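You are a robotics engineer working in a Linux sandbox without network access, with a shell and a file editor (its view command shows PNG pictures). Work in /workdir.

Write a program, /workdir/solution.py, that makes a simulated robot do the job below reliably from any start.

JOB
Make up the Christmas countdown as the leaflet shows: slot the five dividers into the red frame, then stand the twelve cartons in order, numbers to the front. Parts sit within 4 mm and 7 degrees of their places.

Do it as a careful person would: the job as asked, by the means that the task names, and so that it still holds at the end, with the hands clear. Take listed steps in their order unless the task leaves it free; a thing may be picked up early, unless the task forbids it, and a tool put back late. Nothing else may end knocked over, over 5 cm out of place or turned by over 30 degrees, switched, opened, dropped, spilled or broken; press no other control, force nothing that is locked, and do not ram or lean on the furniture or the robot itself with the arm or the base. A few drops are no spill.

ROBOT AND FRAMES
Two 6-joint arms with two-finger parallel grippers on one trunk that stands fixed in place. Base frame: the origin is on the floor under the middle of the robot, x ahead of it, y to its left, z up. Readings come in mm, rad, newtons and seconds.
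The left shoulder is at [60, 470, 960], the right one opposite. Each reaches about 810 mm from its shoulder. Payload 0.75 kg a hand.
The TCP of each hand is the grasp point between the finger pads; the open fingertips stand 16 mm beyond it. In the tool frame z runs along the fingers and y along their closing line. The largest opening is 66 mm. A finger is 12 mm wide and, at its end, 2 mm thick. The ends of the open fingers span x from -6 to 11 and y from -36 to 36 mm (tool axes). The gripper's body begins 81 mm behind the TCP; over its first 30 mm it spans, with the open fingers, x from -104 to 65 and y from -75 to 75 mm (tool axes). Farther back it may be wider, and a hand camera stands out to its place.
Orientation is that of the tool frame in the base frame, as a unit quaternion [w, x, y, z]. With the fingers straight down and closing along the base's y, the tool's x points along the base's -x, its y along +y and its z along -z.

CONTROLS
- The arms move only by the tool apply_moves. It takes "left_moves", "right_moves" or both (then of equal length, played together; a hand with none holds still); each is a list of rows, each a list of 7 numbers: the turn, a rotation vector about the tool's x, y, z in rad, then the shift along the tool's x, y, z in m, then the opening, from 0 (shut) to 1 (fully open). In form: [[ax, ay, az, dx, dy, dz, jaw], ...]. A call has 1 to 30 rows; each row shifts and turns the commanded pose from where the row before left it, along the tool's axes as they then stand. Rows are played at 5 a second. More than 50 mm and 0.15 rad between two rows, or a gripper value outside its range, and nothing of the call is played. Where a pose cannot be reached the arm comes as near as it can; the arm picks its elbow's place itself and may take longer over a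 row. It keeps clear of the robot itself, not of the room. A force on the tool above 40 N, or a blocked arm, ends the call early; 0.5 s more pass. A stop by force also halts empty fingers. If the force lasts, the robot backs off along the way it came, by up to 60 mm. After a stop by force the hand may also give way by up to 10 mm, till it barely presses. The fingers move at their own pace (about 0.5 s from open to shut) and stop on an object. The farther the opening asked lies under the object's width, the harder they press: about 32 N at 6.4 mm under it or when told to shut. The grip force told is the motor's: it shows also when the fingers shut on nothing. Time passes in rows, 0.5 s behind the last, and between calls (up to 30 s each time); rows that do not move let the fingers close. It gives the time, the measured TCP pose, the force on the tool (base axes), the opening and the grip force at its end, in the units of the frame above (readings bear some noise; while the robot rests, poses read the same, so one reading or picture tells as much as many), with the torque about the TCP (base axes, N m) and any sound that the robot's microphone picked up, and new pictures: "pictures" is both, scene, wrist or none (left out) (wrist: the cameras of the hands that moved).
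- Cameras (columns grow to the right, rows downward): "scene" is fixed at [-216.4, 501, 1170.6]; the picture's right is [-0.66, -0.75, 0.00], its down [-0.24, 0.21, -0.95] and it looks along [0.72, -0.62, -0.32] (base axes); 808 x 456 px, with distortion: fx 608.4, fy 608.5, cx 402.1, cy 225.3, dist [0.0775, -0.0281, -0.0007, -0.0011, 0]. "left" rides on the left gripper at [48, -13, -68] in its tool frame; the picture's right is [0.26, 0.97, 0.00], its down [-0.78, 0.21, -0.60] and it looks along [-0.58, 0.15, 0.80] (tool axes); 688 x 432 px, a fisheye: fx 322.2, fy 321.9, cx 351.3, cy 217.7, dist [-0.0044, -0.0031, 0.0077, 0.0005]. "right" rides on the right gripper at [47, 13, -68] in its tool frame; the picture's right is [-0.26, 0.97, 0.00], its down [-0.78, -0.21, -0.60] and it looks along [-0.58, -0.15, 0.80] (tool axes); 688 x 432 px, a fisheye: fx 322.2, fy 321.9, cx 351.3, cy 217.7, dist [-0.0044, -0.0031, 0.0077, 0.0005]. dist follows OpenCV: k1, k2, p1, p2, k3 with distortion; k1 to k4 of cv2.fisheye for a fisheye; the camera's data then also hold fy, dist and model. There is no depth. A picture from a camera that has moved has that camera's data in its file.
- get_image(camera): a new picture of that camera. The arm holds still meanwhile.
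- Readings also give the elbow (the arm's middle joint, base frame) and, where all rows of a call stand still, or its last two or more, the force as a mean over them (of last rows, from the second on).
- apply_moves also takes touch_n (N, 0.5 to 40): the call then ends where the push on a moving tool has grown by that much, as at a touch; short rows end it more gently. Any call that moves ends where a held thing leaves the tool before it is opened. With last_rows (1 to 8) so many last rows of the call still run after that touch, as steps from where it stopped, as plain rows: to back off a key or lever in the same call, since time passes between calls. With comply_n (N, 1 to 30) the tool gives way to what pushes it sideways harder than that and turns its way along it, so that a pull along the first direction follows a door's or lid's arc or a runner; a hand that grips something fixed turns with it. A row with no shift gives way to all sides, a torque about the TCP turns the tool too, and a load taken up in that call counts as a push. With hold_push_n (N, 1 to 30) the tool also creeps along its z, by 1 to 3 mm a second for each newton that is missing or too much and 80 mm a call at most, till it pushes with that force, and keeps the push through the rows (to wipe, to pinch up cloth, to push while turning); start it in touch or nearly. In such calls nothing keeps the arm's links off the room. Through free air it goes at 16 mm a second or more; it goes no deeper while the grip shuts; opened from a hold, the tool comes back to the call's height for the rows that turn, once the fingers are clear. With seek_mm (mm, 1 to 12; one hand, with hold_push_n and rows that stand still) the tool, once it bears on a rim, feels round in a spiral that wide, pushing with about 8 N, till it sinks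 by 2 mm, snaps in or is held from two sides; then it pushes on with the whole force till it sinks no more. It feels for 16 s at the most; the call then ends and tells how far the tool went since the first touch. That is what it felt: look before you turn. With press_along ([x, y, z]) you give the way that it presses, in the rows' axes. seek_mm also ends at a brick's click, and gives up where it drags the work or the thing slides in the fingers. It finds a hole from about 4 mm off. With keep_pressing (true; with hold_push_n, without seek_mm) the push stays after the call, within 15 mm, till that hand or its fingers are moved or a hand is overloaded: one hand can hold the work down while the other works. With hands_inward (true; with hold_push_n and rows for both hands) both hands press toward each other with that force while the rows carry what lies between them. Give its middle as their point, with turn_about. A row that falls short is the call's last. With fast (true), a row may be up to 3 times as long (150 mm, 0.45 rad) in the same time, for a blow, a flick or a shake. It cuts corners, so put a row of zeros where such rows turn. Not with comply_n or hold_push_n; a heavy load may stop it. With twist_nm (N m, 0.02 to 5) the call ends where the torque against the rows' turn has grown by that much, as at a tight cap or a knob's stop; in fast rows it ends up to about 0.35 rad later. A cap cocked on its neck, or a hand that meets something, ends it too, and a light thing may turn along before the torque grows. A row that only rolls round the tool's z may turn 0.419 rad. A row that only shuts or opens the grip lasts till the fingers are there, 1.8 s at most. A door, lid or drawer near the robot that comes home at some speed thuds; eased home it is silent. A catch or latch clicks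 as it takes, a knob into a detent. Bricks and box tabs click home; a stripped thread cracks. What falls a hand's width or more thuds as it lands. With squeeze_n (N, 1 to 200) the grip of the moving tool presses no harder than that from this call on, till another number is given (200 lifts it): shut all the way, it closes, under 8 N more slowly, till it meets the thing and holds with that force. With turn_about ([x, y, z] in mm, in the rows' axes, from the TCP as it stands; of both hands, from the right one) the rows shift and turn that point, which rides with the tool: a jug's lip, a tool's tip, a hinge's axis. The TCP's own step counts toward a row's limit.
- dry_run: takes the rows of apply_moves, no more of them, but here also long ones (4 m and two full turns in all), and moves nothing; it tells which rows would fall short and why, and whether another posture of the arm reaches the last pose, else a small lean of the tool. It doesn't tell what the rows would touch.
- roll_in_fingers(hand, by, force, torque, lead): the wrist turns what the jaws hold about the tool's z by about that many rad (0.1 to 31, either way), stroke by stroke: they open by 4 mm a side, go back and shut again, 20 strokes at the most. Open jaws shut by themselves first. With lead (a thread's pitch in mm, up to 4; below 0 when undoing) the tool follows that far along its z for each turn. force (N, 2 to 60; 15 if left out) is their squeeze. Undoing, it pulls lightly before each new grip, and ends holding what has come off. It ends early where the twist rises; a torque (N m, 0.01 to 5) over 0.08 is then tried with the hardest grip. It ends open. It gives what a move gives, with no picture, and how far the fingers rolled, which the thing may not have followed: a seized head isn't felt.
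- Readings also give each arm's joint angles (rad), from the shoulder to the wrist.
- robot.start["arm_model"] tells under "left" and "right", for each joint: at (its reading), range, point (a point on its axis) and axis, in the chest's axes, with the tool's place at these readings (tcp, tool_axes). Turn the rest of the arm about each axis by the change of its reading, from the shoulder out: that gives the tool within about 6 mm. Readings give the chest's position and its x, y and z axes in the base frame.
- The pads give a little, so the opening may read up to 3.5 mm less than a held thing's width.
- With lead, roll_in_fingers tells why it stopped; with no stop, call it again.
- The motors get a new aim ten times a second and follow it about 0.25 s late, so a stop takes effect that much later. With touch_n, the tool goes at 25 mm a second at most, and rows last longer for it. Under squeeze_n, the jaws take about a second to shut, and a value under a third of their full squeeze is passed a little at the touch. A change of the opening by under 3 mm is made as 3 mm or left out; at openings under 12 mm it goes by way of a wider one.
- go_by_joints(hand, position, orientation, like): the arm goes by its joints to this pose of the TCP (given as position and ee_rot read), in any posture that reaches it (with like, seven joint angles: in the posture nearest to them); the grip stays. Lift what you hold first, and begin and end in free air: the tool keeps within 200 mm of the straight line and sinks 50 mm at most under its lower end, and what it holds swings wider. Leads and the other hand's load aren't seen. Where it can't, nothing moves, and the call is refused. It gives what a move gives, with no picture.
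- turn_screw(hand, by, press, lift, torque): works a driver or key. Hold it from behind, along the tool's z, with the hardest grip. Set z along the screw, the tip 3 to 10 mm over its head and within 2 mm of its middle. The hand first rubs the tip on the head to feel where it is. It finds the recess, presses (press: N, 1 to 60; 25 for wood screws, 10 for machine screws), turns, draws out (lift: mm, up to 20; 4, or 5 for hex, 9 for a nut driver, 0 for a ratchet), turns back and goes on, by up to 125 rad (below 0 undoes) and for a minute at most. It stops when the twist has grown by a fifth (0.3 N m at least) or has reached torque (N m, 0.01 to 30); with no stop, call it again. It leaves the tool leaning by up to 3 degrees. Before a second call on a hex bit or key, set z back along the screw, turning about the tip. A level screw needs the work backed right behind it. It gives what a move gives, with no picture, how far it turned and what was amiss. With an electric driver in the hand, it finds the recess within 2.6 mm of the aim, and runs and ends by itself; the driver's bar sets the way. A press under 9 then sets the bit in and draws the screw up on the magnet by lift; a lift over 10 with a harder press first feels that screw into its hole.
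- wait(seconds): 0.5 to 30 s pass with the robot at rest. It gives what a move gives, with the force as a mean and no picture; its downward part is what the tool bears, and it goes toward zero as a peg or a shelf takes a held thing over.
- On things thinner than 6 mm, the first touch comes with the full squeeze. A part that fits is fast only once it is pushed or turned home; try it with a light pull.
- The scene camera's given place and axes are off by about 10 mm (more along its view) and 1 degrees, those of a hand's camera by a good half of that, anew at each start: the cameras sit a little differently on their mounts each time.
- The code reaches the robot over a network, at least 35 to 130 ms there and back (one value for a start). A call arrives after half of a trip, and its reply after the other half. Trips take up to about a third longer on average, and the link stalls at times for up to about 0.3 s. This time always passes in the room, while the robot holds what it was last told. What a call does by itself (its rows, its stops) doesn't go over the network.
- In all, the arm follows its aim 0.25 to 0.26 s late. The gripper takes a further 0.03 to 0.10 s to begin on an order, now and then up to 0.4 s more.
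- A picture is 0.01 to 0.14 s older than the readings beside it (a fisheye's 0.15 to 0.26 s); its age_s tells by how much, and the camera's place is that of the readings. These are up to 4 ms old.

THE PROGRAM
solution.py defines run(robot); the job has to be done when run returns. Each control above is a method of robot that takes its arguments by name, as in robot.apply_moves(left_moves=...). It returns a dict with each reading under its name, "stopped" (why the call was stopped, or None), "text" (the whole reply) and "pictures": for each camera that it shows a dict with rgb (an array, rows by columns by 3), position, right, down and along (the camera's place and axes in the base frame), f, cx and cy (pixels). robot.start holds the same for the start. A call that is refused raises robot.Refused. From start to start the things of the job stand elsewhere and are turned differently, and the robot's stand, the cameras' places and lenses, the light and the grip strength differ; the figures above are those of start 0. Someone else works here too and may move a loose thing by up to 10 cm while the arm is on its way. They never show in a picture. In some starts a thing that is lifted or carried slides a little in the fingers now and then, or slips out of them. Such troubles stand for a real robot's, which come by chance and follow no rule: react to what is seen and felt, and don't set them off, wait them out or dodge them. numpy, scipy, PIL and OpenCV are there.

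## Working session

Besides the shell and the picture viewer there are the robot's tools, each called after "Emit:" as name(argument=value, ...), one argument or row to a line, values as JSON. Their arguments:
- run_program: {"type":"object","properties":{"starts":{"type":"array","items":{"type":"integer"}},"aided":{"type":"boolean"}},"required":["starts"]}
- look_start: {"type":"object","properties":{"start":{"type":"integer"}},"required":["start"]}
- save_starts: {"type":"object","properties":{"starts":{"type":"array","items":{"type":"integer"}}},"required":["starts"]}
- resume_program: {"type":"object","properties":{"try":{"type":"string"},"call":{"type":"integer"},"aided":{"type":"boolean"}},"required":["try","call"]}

Start 0 reads:
time: 0.0
left_position: [318.7, 152.6, 1056.3]
left_ee_rot: [-0.005, 0.002, 1.0, 0.006]
left_wrist_force: [0.0, -0.4, 0.2]
left_moment: [0.0, -0.05, -0.01]
left_width: 66.0
left_grasp_force: 0.1
left_joint angles: [0.887, 0.182, 0.0, 1.351, 0.002, 1.627, 0.883]
left_elbow: [131.0, 383.0, 1244.0]
right_position: [329.0, -711.3, 974.2]
right_ee_rot: [-0.01, 0.001, 1.0, 0.009]
right_wrist_force: [0.2, 0.1, -0.5]
right_moment: [0.02, 0.04, -0.02]
right_width: 66.0
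right_grasp_force: 0.0
right_joint angles: [-0.731, 0.063, 0.0, 1.784, 0.0, 1.321, -0.73]
right_elbow: [118.1, -522.0, 1256.1]
chest position: [0.0, -0.2, 960.0]
chest axes: [[1.0, 0.0, 0.0], [0.0, 1.0, 0.0], [0.0, 0.0, 1.0]]
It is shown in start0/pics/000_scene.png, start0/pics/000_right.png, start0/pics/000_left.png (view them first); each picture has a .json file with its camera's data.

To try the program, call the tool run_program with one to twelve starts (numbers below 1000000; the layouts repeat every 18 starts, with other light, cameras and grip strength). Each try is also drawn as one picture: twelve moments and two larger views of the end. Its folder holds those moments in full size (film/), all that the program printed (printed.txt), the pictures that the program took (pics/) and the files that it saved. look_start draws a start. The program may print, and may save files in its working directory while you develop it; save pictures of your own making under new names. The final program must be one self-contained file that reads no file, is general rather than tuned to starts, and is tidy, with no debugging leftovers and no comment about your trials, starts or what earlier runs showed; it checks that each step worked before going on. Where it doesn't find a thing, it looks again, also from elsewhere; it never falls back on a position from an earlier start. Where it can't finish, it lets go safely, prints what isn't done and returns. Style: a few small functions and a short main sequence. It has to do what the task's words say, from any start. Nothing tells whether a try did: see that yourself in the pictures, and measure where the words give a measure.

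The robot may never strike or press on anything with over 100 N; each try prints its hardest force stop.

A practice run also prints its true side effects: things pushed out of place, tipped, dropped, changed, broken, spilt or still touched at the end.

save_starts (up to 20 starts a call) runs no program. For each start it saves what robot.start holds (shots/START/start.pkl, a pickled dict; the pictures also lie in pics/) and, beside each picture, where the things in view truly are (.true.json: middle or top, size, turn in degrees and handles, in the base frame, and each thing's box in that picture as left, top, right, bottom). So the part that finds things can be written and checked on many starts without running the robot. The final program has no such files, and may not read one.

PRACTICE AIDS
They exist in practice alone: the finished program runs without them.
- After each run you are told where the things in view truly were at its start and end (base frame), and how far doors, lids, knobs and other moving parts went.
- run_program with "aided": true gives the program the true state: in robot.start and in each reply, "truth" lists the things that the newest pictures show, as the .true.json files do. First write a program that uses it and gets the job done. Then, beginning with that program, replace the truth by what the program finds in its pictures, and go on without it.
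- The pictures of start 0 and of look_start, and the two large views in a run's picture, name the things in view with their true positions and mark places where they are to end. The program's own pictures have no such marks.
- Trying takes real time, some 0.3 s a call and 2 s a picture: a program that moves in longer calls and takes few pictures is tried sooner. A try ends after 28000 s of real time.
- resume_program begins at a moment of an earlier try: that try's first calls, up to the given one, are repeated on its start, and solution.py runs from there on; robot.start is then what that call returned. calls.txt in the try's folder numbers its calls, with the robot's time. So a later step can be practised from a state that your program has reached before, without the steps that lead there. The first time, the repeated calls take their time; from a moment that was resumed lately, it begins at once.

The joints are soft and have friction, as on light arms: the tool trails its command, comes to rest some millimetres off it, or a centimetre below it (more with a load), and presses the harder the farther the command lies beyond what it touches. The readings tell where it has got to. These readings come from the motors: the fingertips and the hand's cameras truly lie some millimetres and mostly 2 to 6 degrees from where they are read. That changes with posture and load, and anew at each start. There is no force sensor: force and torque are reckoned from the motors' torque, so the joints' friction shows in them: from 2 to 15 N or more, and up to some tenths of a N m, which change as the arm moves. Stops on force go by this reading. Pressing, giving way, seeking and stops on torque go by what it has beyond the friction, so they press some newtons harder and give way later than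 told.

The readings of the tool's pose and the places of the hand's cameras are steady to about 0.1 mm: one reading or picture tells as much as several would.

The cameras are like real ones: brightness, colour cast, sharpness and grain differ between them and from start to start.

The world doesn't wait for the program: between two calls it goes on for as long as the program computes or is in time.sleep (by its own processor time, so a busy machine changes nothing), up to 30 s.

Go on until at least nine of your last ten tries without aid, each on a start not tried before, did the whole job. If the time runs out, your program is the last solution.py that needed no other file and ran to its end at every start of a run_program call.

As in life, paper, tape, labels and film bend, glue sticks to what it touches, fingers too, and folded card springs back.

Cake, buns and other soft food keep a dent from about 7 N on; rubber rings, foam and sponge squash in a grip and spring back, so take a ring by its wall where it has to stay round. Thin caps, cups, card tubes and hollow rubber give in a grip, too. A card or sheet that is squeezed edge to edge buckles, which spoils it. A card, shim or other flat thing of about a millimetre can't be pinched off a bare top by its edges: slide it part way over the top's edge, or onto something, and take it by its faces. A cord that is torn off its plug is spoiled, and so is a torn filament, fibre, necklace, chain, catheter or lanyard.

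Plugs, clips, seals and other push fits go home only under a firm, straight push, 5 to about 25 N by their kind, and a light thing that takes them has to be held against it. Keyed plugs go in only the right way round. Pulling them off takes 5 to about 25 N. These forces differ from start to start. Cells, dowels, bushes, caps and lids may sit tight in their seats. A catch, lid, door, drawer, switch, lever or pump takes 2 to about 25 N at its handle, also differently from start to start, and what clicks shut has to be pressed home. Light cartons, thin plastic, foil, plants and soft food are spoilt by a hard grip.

```bash
cd /workdir; ls -laR . | head -50; nproc; free -g; python3 -V; python3 -c "import cv2, numpy, scipy; print(cv2.__version__, numpy.__version__, scipy.__version__)"; pip list 2>/dev/null
```

```text
.:
total 16
drwxr-xr-x  4 agent agent 4096 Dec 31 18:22 .
drwxr-xr-x 22 root  root  4096 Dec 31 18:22 ..
drwxr-xr-x  2 agent agent 4096 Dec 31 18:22 pics
drwxr-xr-x  3 agent agent 4096 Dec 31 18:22 start0

./pics:
total 8
drwxr-xr-x 2 agent agent 4096 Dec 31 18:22 .
drwxr-xr-x 4 agent agent 4096 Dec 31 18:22 ..

./start0:
total 12
drwxr-xr-x 3 agent agent 4096 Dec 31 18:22 .
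drwxr-xr-x 4 agent agent 4096 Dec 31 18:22 ..
drwxr-xr-x 2 agent agent 4096 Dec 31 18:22 pics

./start0/pics:
total 1348
drwxr-xr-x 2 agent agent   4096 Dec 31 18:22 .
drwxr-xr-x 3 agent agent   4096 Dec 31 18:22 ..
-rw-r--r-- 1 agent agent    272 Jan  1  1970 000_left.json
-rw-r--r-- 1 agent agent 418527 Jan  1  1970 000_left.png
-rw-r--r-- 1 agent agent    274 Jan  1  1970 000_right.json
-rw-r--r-- 1 agent agent 333217 Jan  1  1970 000_right.png
-rw-r--r-- 1 agent agent    276 Jan  1  1970 000_scene.json
-rw-r--r-- 1 agent agent 599736 Jan  1  1970 000_scene.png
2
               total        used        free      shared  buff/cache   available
Mem:               3           0           3           0           0           3
Swap:              0           0           0
Python 3.13.15
4.12.0 2.3.5 1.16.1
```

View /workdir/start0/pics/000_scene.png

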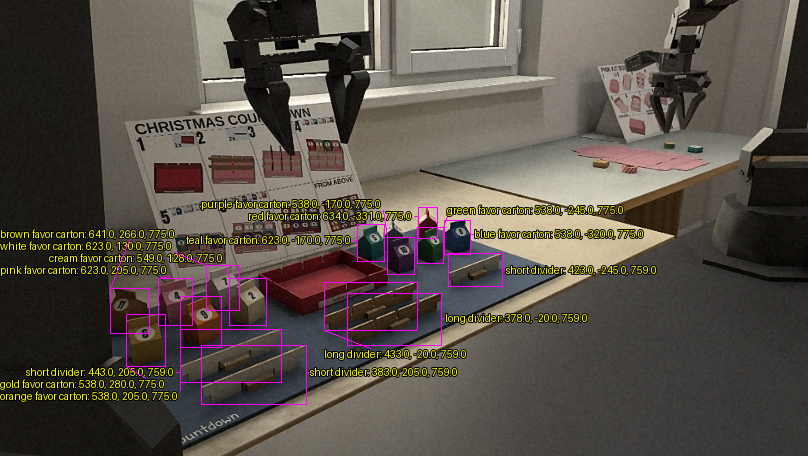

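View /workdir/start0/pics/000_left.png

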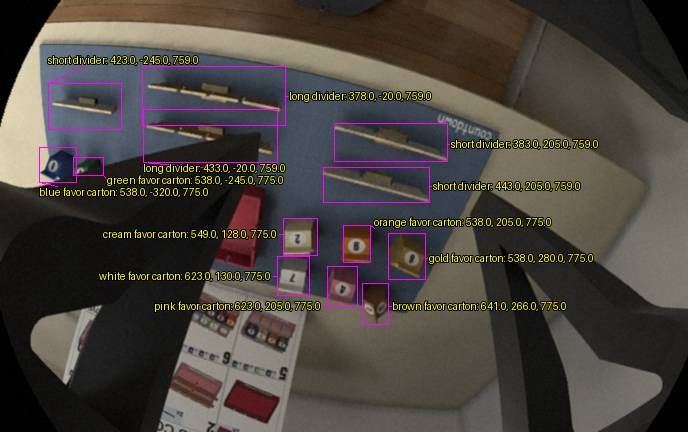

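View /workdir/start0/pics/000_right.png

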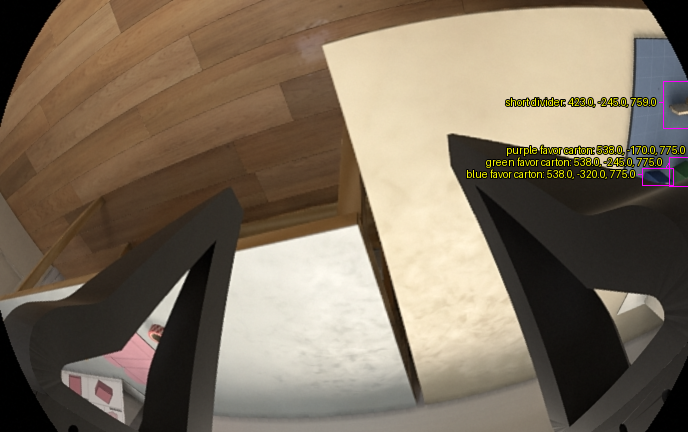

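Emit:
save_starts(
  starts=[0,1,2,3,4,5,6,7,8,9,10,11,12,13,14,15,16,17],
)

```text
shots/0: start.pkl, pics/000_scene.true.json, pics/000_right.true.json, pics/000_left.true.json
shots/1: start.pkl, pics/000_scene.true.json, pics/000_right.true.json, pics/000_left.true.json
shots/2: start.pkl, pics/000_scene.true.json, pics/000_right.true.json, pics/000_left.true.json
shots/3: start.pkl, pics/000_scene.true.json, pics/000_right.true.json, pics/000_left.true.json
shots/4: start.pkl, pics/000_scene.true.json, pics/000_right.true.json, pics/000_left.true.json
shots/5: start.pkl, pics/000_scene.true.json, pics/000_right.true.json, pics/000_left.true.json
shots/6: start.pkl, pics/000_scene.true.json, pics/000_right.true.json, pics/000_left.true.json
shots/7: start.pkl, pics/000_scene.true.json, pics/000_right.true.json, pics/000_left.true.json
shots/8: start.pkl, pics/000_scene.true.json, pics/000_right.true.json, pics/000_left.true.json
shots/9: start.pkl, pics/000_scene.true.json, pics/000_right.true.json, pics/000_left.true.json
shots/10: start.pkl, pics/000_scene.true.json, pics/000_right.true.json, pics/000_left.true.json
shots/11: start.pkl, pics/000_scene.true.json, pics/000_right.true.json, pics/000_left.true.json
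shots/12: start.pkl, pics/000_scene.true.json, pics/000_right.true.json, pics/000_left.true.json
shots/13: start.pkl, pics/000_scene.true.json, pics/000_right.true.json, pics/000_left.true.json
shots/14: start.pkl, pics/000_scene.true.json, pics/000_right.true.json, pics/000_left.true.json
shots/15: start.pkl, pics/000_scene.true.json, pics/000_right.true.json, pics/000_left.true.json
shots/16: start.pkl, pics/000_scene.true.json, pics/000_right.true.json, pics/000_left.true.json
shots/17: start.pkl, pics/000_scene.true.json, pics/000_right.true.json, pics/000_left.true.json
```

```bash
cd /workdir; cat start0/pics/*.json; ls -R shots | head -40; ls pics
```

```text
{"position": [270.4, 139.2, 1125.1], "right": [-0.2532, 0.9673, 0.0135], "down": [0.782, 0.1965, 0.5915], "along": [0.5696, 0.1604, -0.8061], "f": 322.2, "cx": 351.3, "cy": 217.7, "fy": 321.9, "dist": [-0.0044, -0.0031, 0.0077, 0.0005], "model": "fisheye", "age_s": 0.164}{"position": [282.8, -699.2, 1042.3], "right": [0.2586, 0.966, 0.0114], "down": [0.7863, -0.2173, 0.5783], "along": [0.5611, -0.1406, -0.8157], "f": 322.2, "cx": 351.3, "cy": 217.7, "fy": 321.9, "dist": [-0.0044, -0.0031, 0.0077, 0.0005], "model": "fisheye", "age_s": 0.211}{"position": [-216.4, 501.0, 1170.6], "right": [-0.657, -0.7539, 0.0], "down": [-0.2385, 0.2078, -0.9487], "along": [0.7152, -0.6233, -0.3163], "f": 608.4, "cx": 402.1, "cy": 225.3, "fy": 608.5, "dist": [0.0775, -0.0281, -0.0007, -0.0011, 0], "model": "radial", "age_s": 0.08}shots:
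0
1
10
11
12
13
14
15
16
17
2
3
4
5
6
7
8
9

shots/0:
pics
start.pkl

shots/0/pics:
000_left.json
000_left.png
000_left.true.json
000_right.json
000_right.png
000_right.true.json
000_scene.json
000_scene.png
000_scene.true.json

shots/1:
pics
start.pkl

shots/1/pics:
```

```bash
cd /workdir; cat shots/0/pics/000_scene.true.json; echo; python3 -c "
import pickle
d=pickle.load(open('shots/0/start.pkl','rb'))
for k,v in d.items():
    if k=='pictures':
        for c,p in v.items(): print(c,{a:(b if a!='rgb' else b.shape) for a,b in p.items()})
    else: print(k,':',v)
"
```

```text
{"time_s": 0.0, "things": [{"name": "long divider", "centre": [433.0, -20.0, 759.0], "size": [180.0, 3.0, 26.0], "yaw": -90.0, "tilt": 0, "foot_top_z": [746.0, 772.0], "box": [324, 282, 417, 330]}, {"name": "long divider", "centre": [378.0, -20.0, 759.0], "size": [180.0, 3.0, 26.0], "yaw": -90.0, "tilt": 0, "foot_top_z": [746.0, 772.0], "box": [347, 293, 441, 345]}, {"name": "short divider", "centre": [443.0, 205.0, 759.0], "size": [138.0, 3.0, 26.0], "yaw": -90.0, "tilt": 0, "foot_top_z": [746.0, 772.0], "box": [180, 329, 281, 382]}, {"name": "short divider", "centre": [383.0, 205.0, 759.0], "size": [138.0, 3.0, 26.0], "yaw": -90.0, "tilt": 0, "foot_top_z": [746.0, 772.0], "box": [201, 345, 306, 404]}, {"name": "short divider", "centre": [423.0, -245.0, 759.0], "size": [138.0, 3.0, 26.0], "yaw": -90.0, "tilt": 0, "foot_top_z": [746.0, 772.0], "box": [448, 253, 502, 286]}, {"name": "red favor carton", "centre": [634.0, -331.0, 775.0], "size": [36.0, 36.0, 58.0], "yaw": 142.0, "tilt": 0, "foot_top_z": [746.0, 804.0], "box": [418, 207, 437, 238]}, {"name": "cream favor carton", "centre": [549.0, 128.0, 775.0], "size": [36.0, 36.0, 58.0], "yaw": -71.0, "tilt": 0, "foot_top_z": [746.0, 804.0], "box":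 [229, 278, 266, 325]}, {"name": "green favor carton", "centre": [538.0, -245.0, 775.0], "size": [36.0, 36.0, 58.0], "yaw": -78.0, "tilt": 0, "foot_top_z": [746.0, 804.0], "box": [417, 227, 443, 263]}, {"name": "pink favor carton", "centre": [623.0, 205.0, 775.0], "size": [36.0, 36.0, 58.0], "yaw": -94.0, "tilt": 0, "foot_top_z": [746.0, 804.0], "box": [158, 278, 192, 325]}, {"name": "teal favor carton", "centre": [623.0, -170.0, 775.0], "size": [36.0, 36.0, 58.0], "yaw": -81.0, "tilt": 0, "foot_top_z": [746.0, 804.0], "box": [357, 224, 384, 261]}, {"name": "gold favor carton", "centre": [538.0, 280.0, 775.0], "size": [36.0, 36.0, 58.0], "yaw": -104.0, "tilt": 0, "foot_top_z": [746.0, 804.0], "box": [126, 314, 165, 366]}, {"name": "white favor carton", "centre": [623.0, 130.0, 775.0], "size": [36.0, 36.0, 58.0], "yaw": -85.0, "tilt": 0, "foot_top_z": [746.0, 804.0], "box": [206, 265, 239, 310]}, {"name": "blue favor carton", "centre": [538.0, -320.0, 775.0], "size": [36.0, 36.0, 58.0], "yaw": -98.0, "tilt": 0, "foot_top_z": [746.0, 804.0], "box": [444, 220, 470, 254]}, {"name": "orange favor carton", "centre": [538.0, 205.0, 775.0], "size": [36.0, 36.0, 58.0], "yaw": -78.0, "tilt": 0, "foot_top_z": [746.0, 804.0], "box": [180, 296, 221, 347]}, {"name": "purple favor carton", "centre": [538.0, -170.0, 775.0], "size": [36.0, 36.0, 58.0], "yaw": -94.0, "tilt": 0, "foot_top_z": [746.0, 804.0], "box": [387, 237, 414, 274]}, {"name": "brown favor carton", "centre": [641.0, 266.0, 775.0], "size": [36.0, 36.0, 58.0], "yaw": 25.0, "tilt": 0, "foot_top_z": [746.0, 804.0], "box": [110, 288, 149, 333]}]}
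stopped : None
text : time: 0.0
left_position: [318.7, 152.6, 1056.3]
left_ee_rot: [-0.005, 0.002, 1.0, 0.006]
left_wrist_force: [0.0, -0.4, 0.2]
left_moment: [0.0, -0.05, -0.01]
left_width: 66.0
left_grasp_force: 0.1
left_joint angles: [0.887, 0.182, 0.0, 1.351, 0.002, 1.627, 0.883]
left_elbow: [131.0, 383.0, 1244.0]
right_position: [329.0, -711.3, 974.2]
right_ee_rot: [-0.01, 0.001, 1.0, 0.009]
right_wrist_force: [0.2, 0.1, -0.5]
right_moment: [0.02, 0.04, -0.02]
right_width: 66.0
right_grasp_force: 0.0
right_joint angles: [-0.731, 0.063, 0.0, 1.784, 0.0, 1.321, -0.73]
right_elbow: [118.1, -522.0, 1256.1]
chest position: [0.0, -0.2, 960.0]
chest axes: [[1.0, 0.0, 0.0], [0.0, 1.0, 0.0], [0.0, 0.0, 1.0]]
time : 0.0
left_position : [318.7, 152.6, 1056.3]
left_ee_rot : [-0.005, 0.002, 1.0, 0.006]
left_wrist_force : [0.0, -0.4, 0.2]
left_moment : [0.0, -0.05, -0.01]
left_width : 66.0
left_grasp_force : 0.1
left_joint angles : [0.887, 0.182, 0.0, 1.351, 0.002, 1.627, 0.883]
left_elbow : [131.0, 383.0, 1244.0]
right_position : [329.0, -711.3, 974.2]
right_ee_rot : [-0.01, 0.001, 1.0, 0.009]
right_wrist_force : [0.2, 0.1, -0.5]
right_moment : [0.02, 0.04, -0.02]
right_width : 66.0
right_grasp_force : 0.0
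right_joint angles : [-0.731, 0.063, 0.0, 1.784, 0.0, 1.321, -0.73]
right_elbow : [118.1, -522.0, 1256.1]
chest position : [0.0, -0.2, 960.0]
chest axes : [[1.0, 0.0, 0.0], [0.0, 1.0, 0.0], [0.0, 0.0, 1.0]]
scene {'position': array([-216.4,  501. , 1170.6]), 'right': array([-0.657 , -0.7539,  0.    ]), 'down': array([-0.2385,  0.2078, -0.9487]), 'along': array([ 0.7152, -0.6233, -0.3163]), 'f': 608.4, 'cx': 402.1, 'cy': 225.3, 'fy': 608.5, 'dist': array([ 0.0775, -0.0281, -0.0007, -0.0011,  0.    ]), 'model': 'radial', 'age_s': 0.08, 'rgb': (456, 808, 3)}
right {'position': array([ 282.8, -699.2, 1042.3]), 'right': array([0.2586, 0.966 , 0.0114]), 'down': array([ 0.7863, -0.2173,  0.5783]), 'along': array([ 0.5611, -0.1406, -0.8157]), 'f': 322.2, 'cx': 351.3, 'cy': 217.7, 'fy': 321.9, 'dist': array([-0.0044, -0.0031,  0.0077,  0.0005]), 'model': 'fisheye', 'age_s': 0.211, 'rgb': (432, 688, 3)}
left {'position': array([ 270.4,  139.2, 1125.1]), 'right': array([-0.2532,  0.9673,  0.0135]), 'down': array([0.782 , 0.1965, 0.5915]), 'along': array([ 0.5696,  0.1604, -0.8061]), 'f': 322.2, 'cx': 351.3, 'cy': 217.7, 'fy': 321.9, 'dist': array([-0.0044, -0.0031,  0.0077,  0.0005]), 'model': 'fisheye', 'age_s': 0.164, 'rgb': (432, 688, 3)}
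arm_model : {'left': {'at': [0.8868, 0.18117, 0.0, 1.35071, 0.00087, 1.62612, 0.88279], 'range': [[-3.05433, 3.05433], [-1.81514, 1.22173], [0.0, 0.0], [0.03491, 3.10669], [-3.05433, 3.05433], [-1.8326, 2.19911], [-3.05433, 3.05433]], 'point': [[60.0, 470.0, -48.1], [60.0, 470.0, 0.0], [60.0, 470.0, 0.0], [131.2, 382.7, 284.4], [257.5, 227.8, 292.2], [320.6, 150.4, 296.1], [319.5, 151.7, 191.3]], 'axis': [[0.0, 0.0, -1.0], [0.775, 0.6319, 0.0], [0.0, 0.0, 0.0], [0.775, 0.6319, 0.0], [-0.6315, 0.7744, -0.039], [0.775, 0.6319, -0.0009], [0.011, -0.0121, 0.9999]], 'slides': [False, False, False, False, False, False, False], 'tcp': [318.5, 152.8, 96.3], 'tool_axes': [[-0.9999, 0.0032, 0.0103], [0.0033, 0.9999, 0.012], [-0.0102, 0.0121, -0.9999]]}, 'right': {'at': [-0.73129, 0.06266, 0.0, 1.78425, -0.0007, 1.32191, -0.7292], 'range': [[-3.05433, 3.05433], [-1.81514, 1.22173], [0.0, 0.0], [0.03491, 3.10669], [-3.05433, 3.05433], [-1.8326, 2.19911], [-3.05433, 3.05433]], 'point': [[60.0, -470.0, -48.0], [60.0, -470.0, 0.0], [60.0, -470.0, 0.0], [118.2, -522.2, 295.7], [261.4, -650.7, 241.2], [333.0, -715.0, 213.9], [330.9, -713.1, 109.2]], 'axis': [[0.0, 0.0, 1.0], [0.6679, 0.7443, 0.0], [0.0, 0.0, 0.0], [0.6679, 0.7443, 0.0], [0.7161, -0.6426, -0.2725], [0.6677, 0.7444, -0.0006], [-0.0206, 0.0177, -0.9996]], 'slides': [False, False, False, False, False, False, False], 'tcp': [329.0, -711.5, 14.3], 'tool_axes': [[-0.9998, 0.0026, 0.0198], [0.003, 0.9998, 0.0176], [-0.0198, 0.0177, -0.9996]]}}
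```

View /workdir/shots/0/pics/000_scene.png

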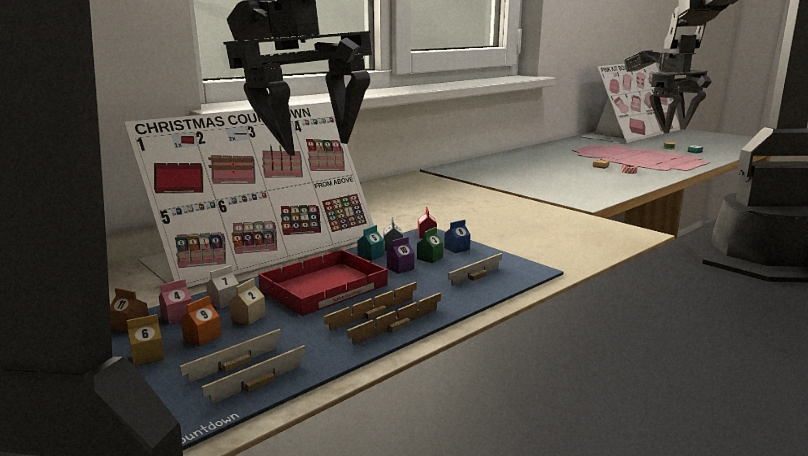

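```bash
cd /workdir; mkdir -p dev; python3 -c "
import json
for s in range(18):
    seen={}
    for c in ['scene','left','right']:
        for t in json.load(open(f'shots/{s}/pics/000_{c}.true.json'))['things']:
            seen[(t['name'],tuple(t['centre']))]=t
    print('== start',s,len(seen))
    print('; '.join(f\"{k[0].replace(' favor carton','')} {t['centre'][0]:.0f},{t['centre'][1]:.0f},{t['centre'][2]:.0f} y{t['yaw']:.0f}\" + (' tilt%s'%t['tilt'] if t['tilt'] else '') for k,t in sorted(seen.items())))
"
python3 -c "
import cv2, numpy as np
ims=[cv2.imread(f'shots/{s}/pics/000_scene.png') for s in range(18)]
for k in range(3):
    m=np.vstack([np.hstack(ims[k*6+2*i:k*6+2*i+2]) for i in range(3)])
    cv2.imwrite(f'dev/m{k}.png',m)
"
```

```text
== start 0 16
blue 538,-320,775 y-98; brown 641,266,775 y25; cream 549,128,775 y-71; gold 538,280,775 y-104; green 538,-245,775 y-78; long divider 378,-20,759 y-90; long divider 433,-20,759 y-90; orange 538,205,775 y-78; pink 623,205,775 y-94; purple 538,-170,775 y-94; red 634,-331,775 y142; short divider 383,205,759 y-90; short divider 423,-245,759 y-90; short divider 443,205,759 y-90; teal 623,-170,775 y-81; white 623,130,775 y-85
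== start 1 16
blue 488,-320,775 y-98; brown 587,265,775 y86; cream 488,130,775 y-98; gold 504,274,775 y137; green 488,-245,775 y-78; long divider 328,-20,759 y-90; long divider 383,-20,759 y-90; orange 488,205,775 y-78; pink 573,205,775 y-94; purple 488,-170,775 y-94; red 573,-320,775 y-85; short divider 333,205,759 y-90; short divider 373,-245,759 y-90; short divider 393,205,759 y-90; teal 573,-170,775 y-81; white 573,130,775 y-85
== start 2 16
blue 438,-370,775 y-98; brown 523,230,775 y-81; cream 438,80,775 y-98; gold 438,230,775 y-104; green 419,-310,775 y-34; long divider 278,-70,759 y-90; long divider 333,-70,759 y-90; orange 438,155,775 y-78; pink 523,155,775 y-94; purple 438,-220,775 y-94; red 523,-370,775 y-85; short divider 283,155,759 y-90; short divider 323,-295,759 y-90; short divider 343,155,759 y-90; teal 523,-220,775 y-81; white 523,80,775 y-85
== start 3 16
blue 438,-220,775 y-98; brown 523,380,775 y-81; cream 438,230,775 y-98; gold 438,380,775 y-104; green 428,-143,775 y122; long divider 278,80,759 y-90; long divider 333,80,759 y-90; orange 439,291,775 y-131; pink 523,305,775 y-94; purple 438,-70,775 y-94; red 530,-211,775 y-134; short divider 283,305,759 y-90; short divider 323,-145,759 y-90; short divider 343,305,759 y-90; teal 523,-70,775 y-81; white 523,230,775 y-85
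== start 4 16
blue 538,-220,775 y-98; brown 623,380,775 y-81; cream 538,230,775 y-98; gold 548,374,775 y0; green 538,-145,775 y-78; long divider 378,80,759 y-90; long divider 433,80,759 y-90; orange 538,305,775 y-78; pink 623,305,775 y-94; purple 538,-70,775 y-94; red 623,-220,775 y-85; short divider 383,305,759 y-90; short divider 423,-145,759 y-90; short divider 443,305,759 y-90; teal 610,-65,775 y112; white 623,230,775 y-85
== start 5 16
blue 438,-370,775 y-98; brown 523,230,775 y-81; cream 438,80,775 y-98; gold 456,241,775 y83; green 454,-283,775 y-108; long divider 278,-70,759 y-90; long divider 333,-70,759 y-90; orange 438,155,775 y-78; pink 523,155,775 y-94; purple 438,-220,775 y-94; red 534,-366,775 y-89; short divider 283,155,759 y-90; short divider 323,-295,759 y-90; short divider 343,155,759 y-90; teal 523,-220,775 y-81; white 523,80,775 y-85
== start 6 16
blue 538,-220,775 y-98; brown 623,380,775 y-81; cream 538,230,775 y-98; gold 548,375,775 y127; green 557,-141,775 y49; long divider 378,80,759 y-90; long divider 433,80,759 y-90; orange 538,305,775 y-78; pink 623,305,775 y-94; purple 539,-51,775 y-80; red 610,-204,775 y-13; short divider 383,305,759 y-90; short divider 423,-145,759 y-90; short divider 443,305,759 y-90; teal 623,-70,775 y-81; white 623,230,775 y-85
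== start 7 16
blue 538,-220,775 y-98; brown 623,380,775 y-81; cream 538,230,775 y-98; gold 553,393,775 y89; green 538,-145,775 y-78; long divider 378,80,759 y-90; long divider 433,80,759 y-90; orange 541,291,775 y24; pink 611,300,775 y-149; purple 542,-51,775 y67; red 623,-220,775 y-85; short divider 383,305,759 y-90; short divider 423,-145,759 y-90; short divider 443,305,759 y-90; teal 623,-70,775 y-81; white 623,230,775 y-85
== start 8 16
blue 488,-320,775 y-98; brown 573,280,775 y-81; cream 488,130,775 y-98; gold 488,280,775 y-104; green 470,-253,775 y32; long divider 328,-20,759 y-90; long divider 383,-20,759 y-90; orange 471,210,775 y53; pink 573,205,775 y-94; purple 483,-151,775 y-117; red 573,-320,775 y-85; short divider 333,205,759 y-90; short divider 373,-245,759 y-90; short divider 393,205,759 y-90; teal 573,-170,775 y-81; white 573,130,775 y-85
== start 9 16
blue 488,-220,775 y-98; brown 590,371,775 y60; cream 488,230,775 y-98; gold 508,389,775 y-132; green 507,-133,775 y-43; long divider 328,80,759 y-90; long divider 383,80,759 y-90; orange 488,305,775 y-78; pink 573,305,775 y-94; purple 488,-70,775 y-94; red 573,-220,775 y-85; short divider 333,305,759 y-90; short divider 373,-145,759 y-90; short divider 393,305,759 y-90; teal 583,-80,775 y-63; white 573,230,775 y-85
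== start 10 16
blue 438,-320,775 y-98; brown 523,280,775 y-81; cream 447,125,775 y163; gold 438,280,775 y-104; green 438,-245,775 y-78; long divider 278,-20,759 y-90; long divider 333,-20,759 y-90; orange 438,205,775 y-78; pink 504,196,775 y-67; purple 438,-170,775 y-94; red 511,-334,775 y111; short divider 283,205,759 y-90; short divider 323,-245,759 y-90; short divider 343,205,759 y-90; teal 523,-170,775 y-81; white 523,130,775 y-85
== start 11 16
blue 447,-314,775 y-44; brown 523,280,775 y-81; cream 438,130,775 y-98; gold 438,280,775 y-104; green 438,-245,775 y-78; long divider 278,-20,759 y-90; long divider 333,-20,759 y-90; orange 438,205,775 y-78; pink 523,205,775 y-94; purple 447,-180,775 y13; red 543,-305,775 y64; short divider 283,205,759 y-90; short divider 323,-245,759 y-90; short divider 343,205,759 y-90; teal 538,-171,775 y17; white 540,145,775 y104
== start 12 16
blue 438,-220,775 y-98; brown 523,380,775 y-81; cream 438,230,775 y-98; gold 438,380,775 y-104; green 438,-145,775 y-78; long divider 278,80,759 y-90; long divider 333,80,759 y-90; orange 423,311,775 y68; pink 523,305,775 y-94; purple 438,-70,775 y-94; red 523,-220,775 y-85; short divider 283,305,759 y-90; short divider 323,-145,759 y-90; short divider 343,305,759 y-90; teal 523,-70,775 y-81; white 523,230,775 y-85
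== start 13 16
blue 438,-370,775 y-98; brown 523,230,775 y-81; cream 438,80,775 y-98; gold 422,230,775 y-162; green 438,-295,775 y-78; long divider 278,-70,759 y-90; long divider 333,-70,759 y-90; orange 438,155,775 y-78; pink 523,155,775 y-94; purple 418,-205,775 y50; red 523,-370,775 y-85; short divider 283,155,759 y-90; short divider 323,-295,759 y-90; short divider 343,155,759 y-90; teal 523,-220,775 y-81; white 523,80,775 y-85
== start 14 16
blue 538,-270,775 y-98; brown 623,330,775 y-81; cream 538,180,775 y-98; gold 538,330,775 y-104; green 538,-195,775 y-78; long divider 378,30,759 y-90; long divider 433,30,759 y-90; orange 546,241,775 y-121; pink 623,255,775 y-94; purple 538,-120,775 y-94; red 623,-270,775 y-85; short divider 383,255,759 y-90; short divider 423,-195,759 y-90; short divider 443,255,759 y-90; teal 623,-120,775 y-81; white 623,180,775 y-85
== start 15 16
blue 488,-370,775 y-98; brown 581,242,775 y-49; cream 488,80,775 y-98; gold 488,230,775 y-104; green 488,-295,775 y-78; long divider 328,-70,759 y-90; long divider 383,-70,759 y-90; orange 488,155,775 y-78; pink 573,155,775 y-94; purple 488,-220,775 y-94; red 573,-370,775 y-85; short divider 333,155,759 y-90; short divider 373,-295,759 y-90; short divider 393,155,759 y-90; teal 573,-220,775 y-81; white 583,97,775 y-42
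== start 16 16
blue 487,-283,775 y175; brown 573,330,775 y-81; cream 488,180,775 y-98; gold 504,337,775 y67; green 488,-195,775 y-78; long divider 328,30,759 y-90; long divider 383,30,759 y-90; orange 488,255,775 y-78; pink 573,255,775 y-94; purple 488,-120,775 y-94; red 573,-270,775 y-85; short divider 333,255,759 y-90; short divider 373,-195,759 y-90; short divider 393,255,759 y-90; teal 573,-120,775 y-81; white 573,180,775 y-85
== start 17 16
blue 538,-270,775 y-98; brown 623,330,775 y-81; cream 518,167,775 y-172; gold 538,330,775 y-104; green 538,-195,775 y-78; long divider 378,30,759 y-90; long divider 433,30,759 y-90; orange 538,255,775 y-78; pink 623,255,775 y-94; purple 538,-120,775 y-94; red 623,-270,775 y-85; short divider 383,255,759 y-90; short divider 423,-195,759 y-90; short divider 443,255,759 y-90; teal 610,-113,775 y64; white 623,180,775 y-85
```

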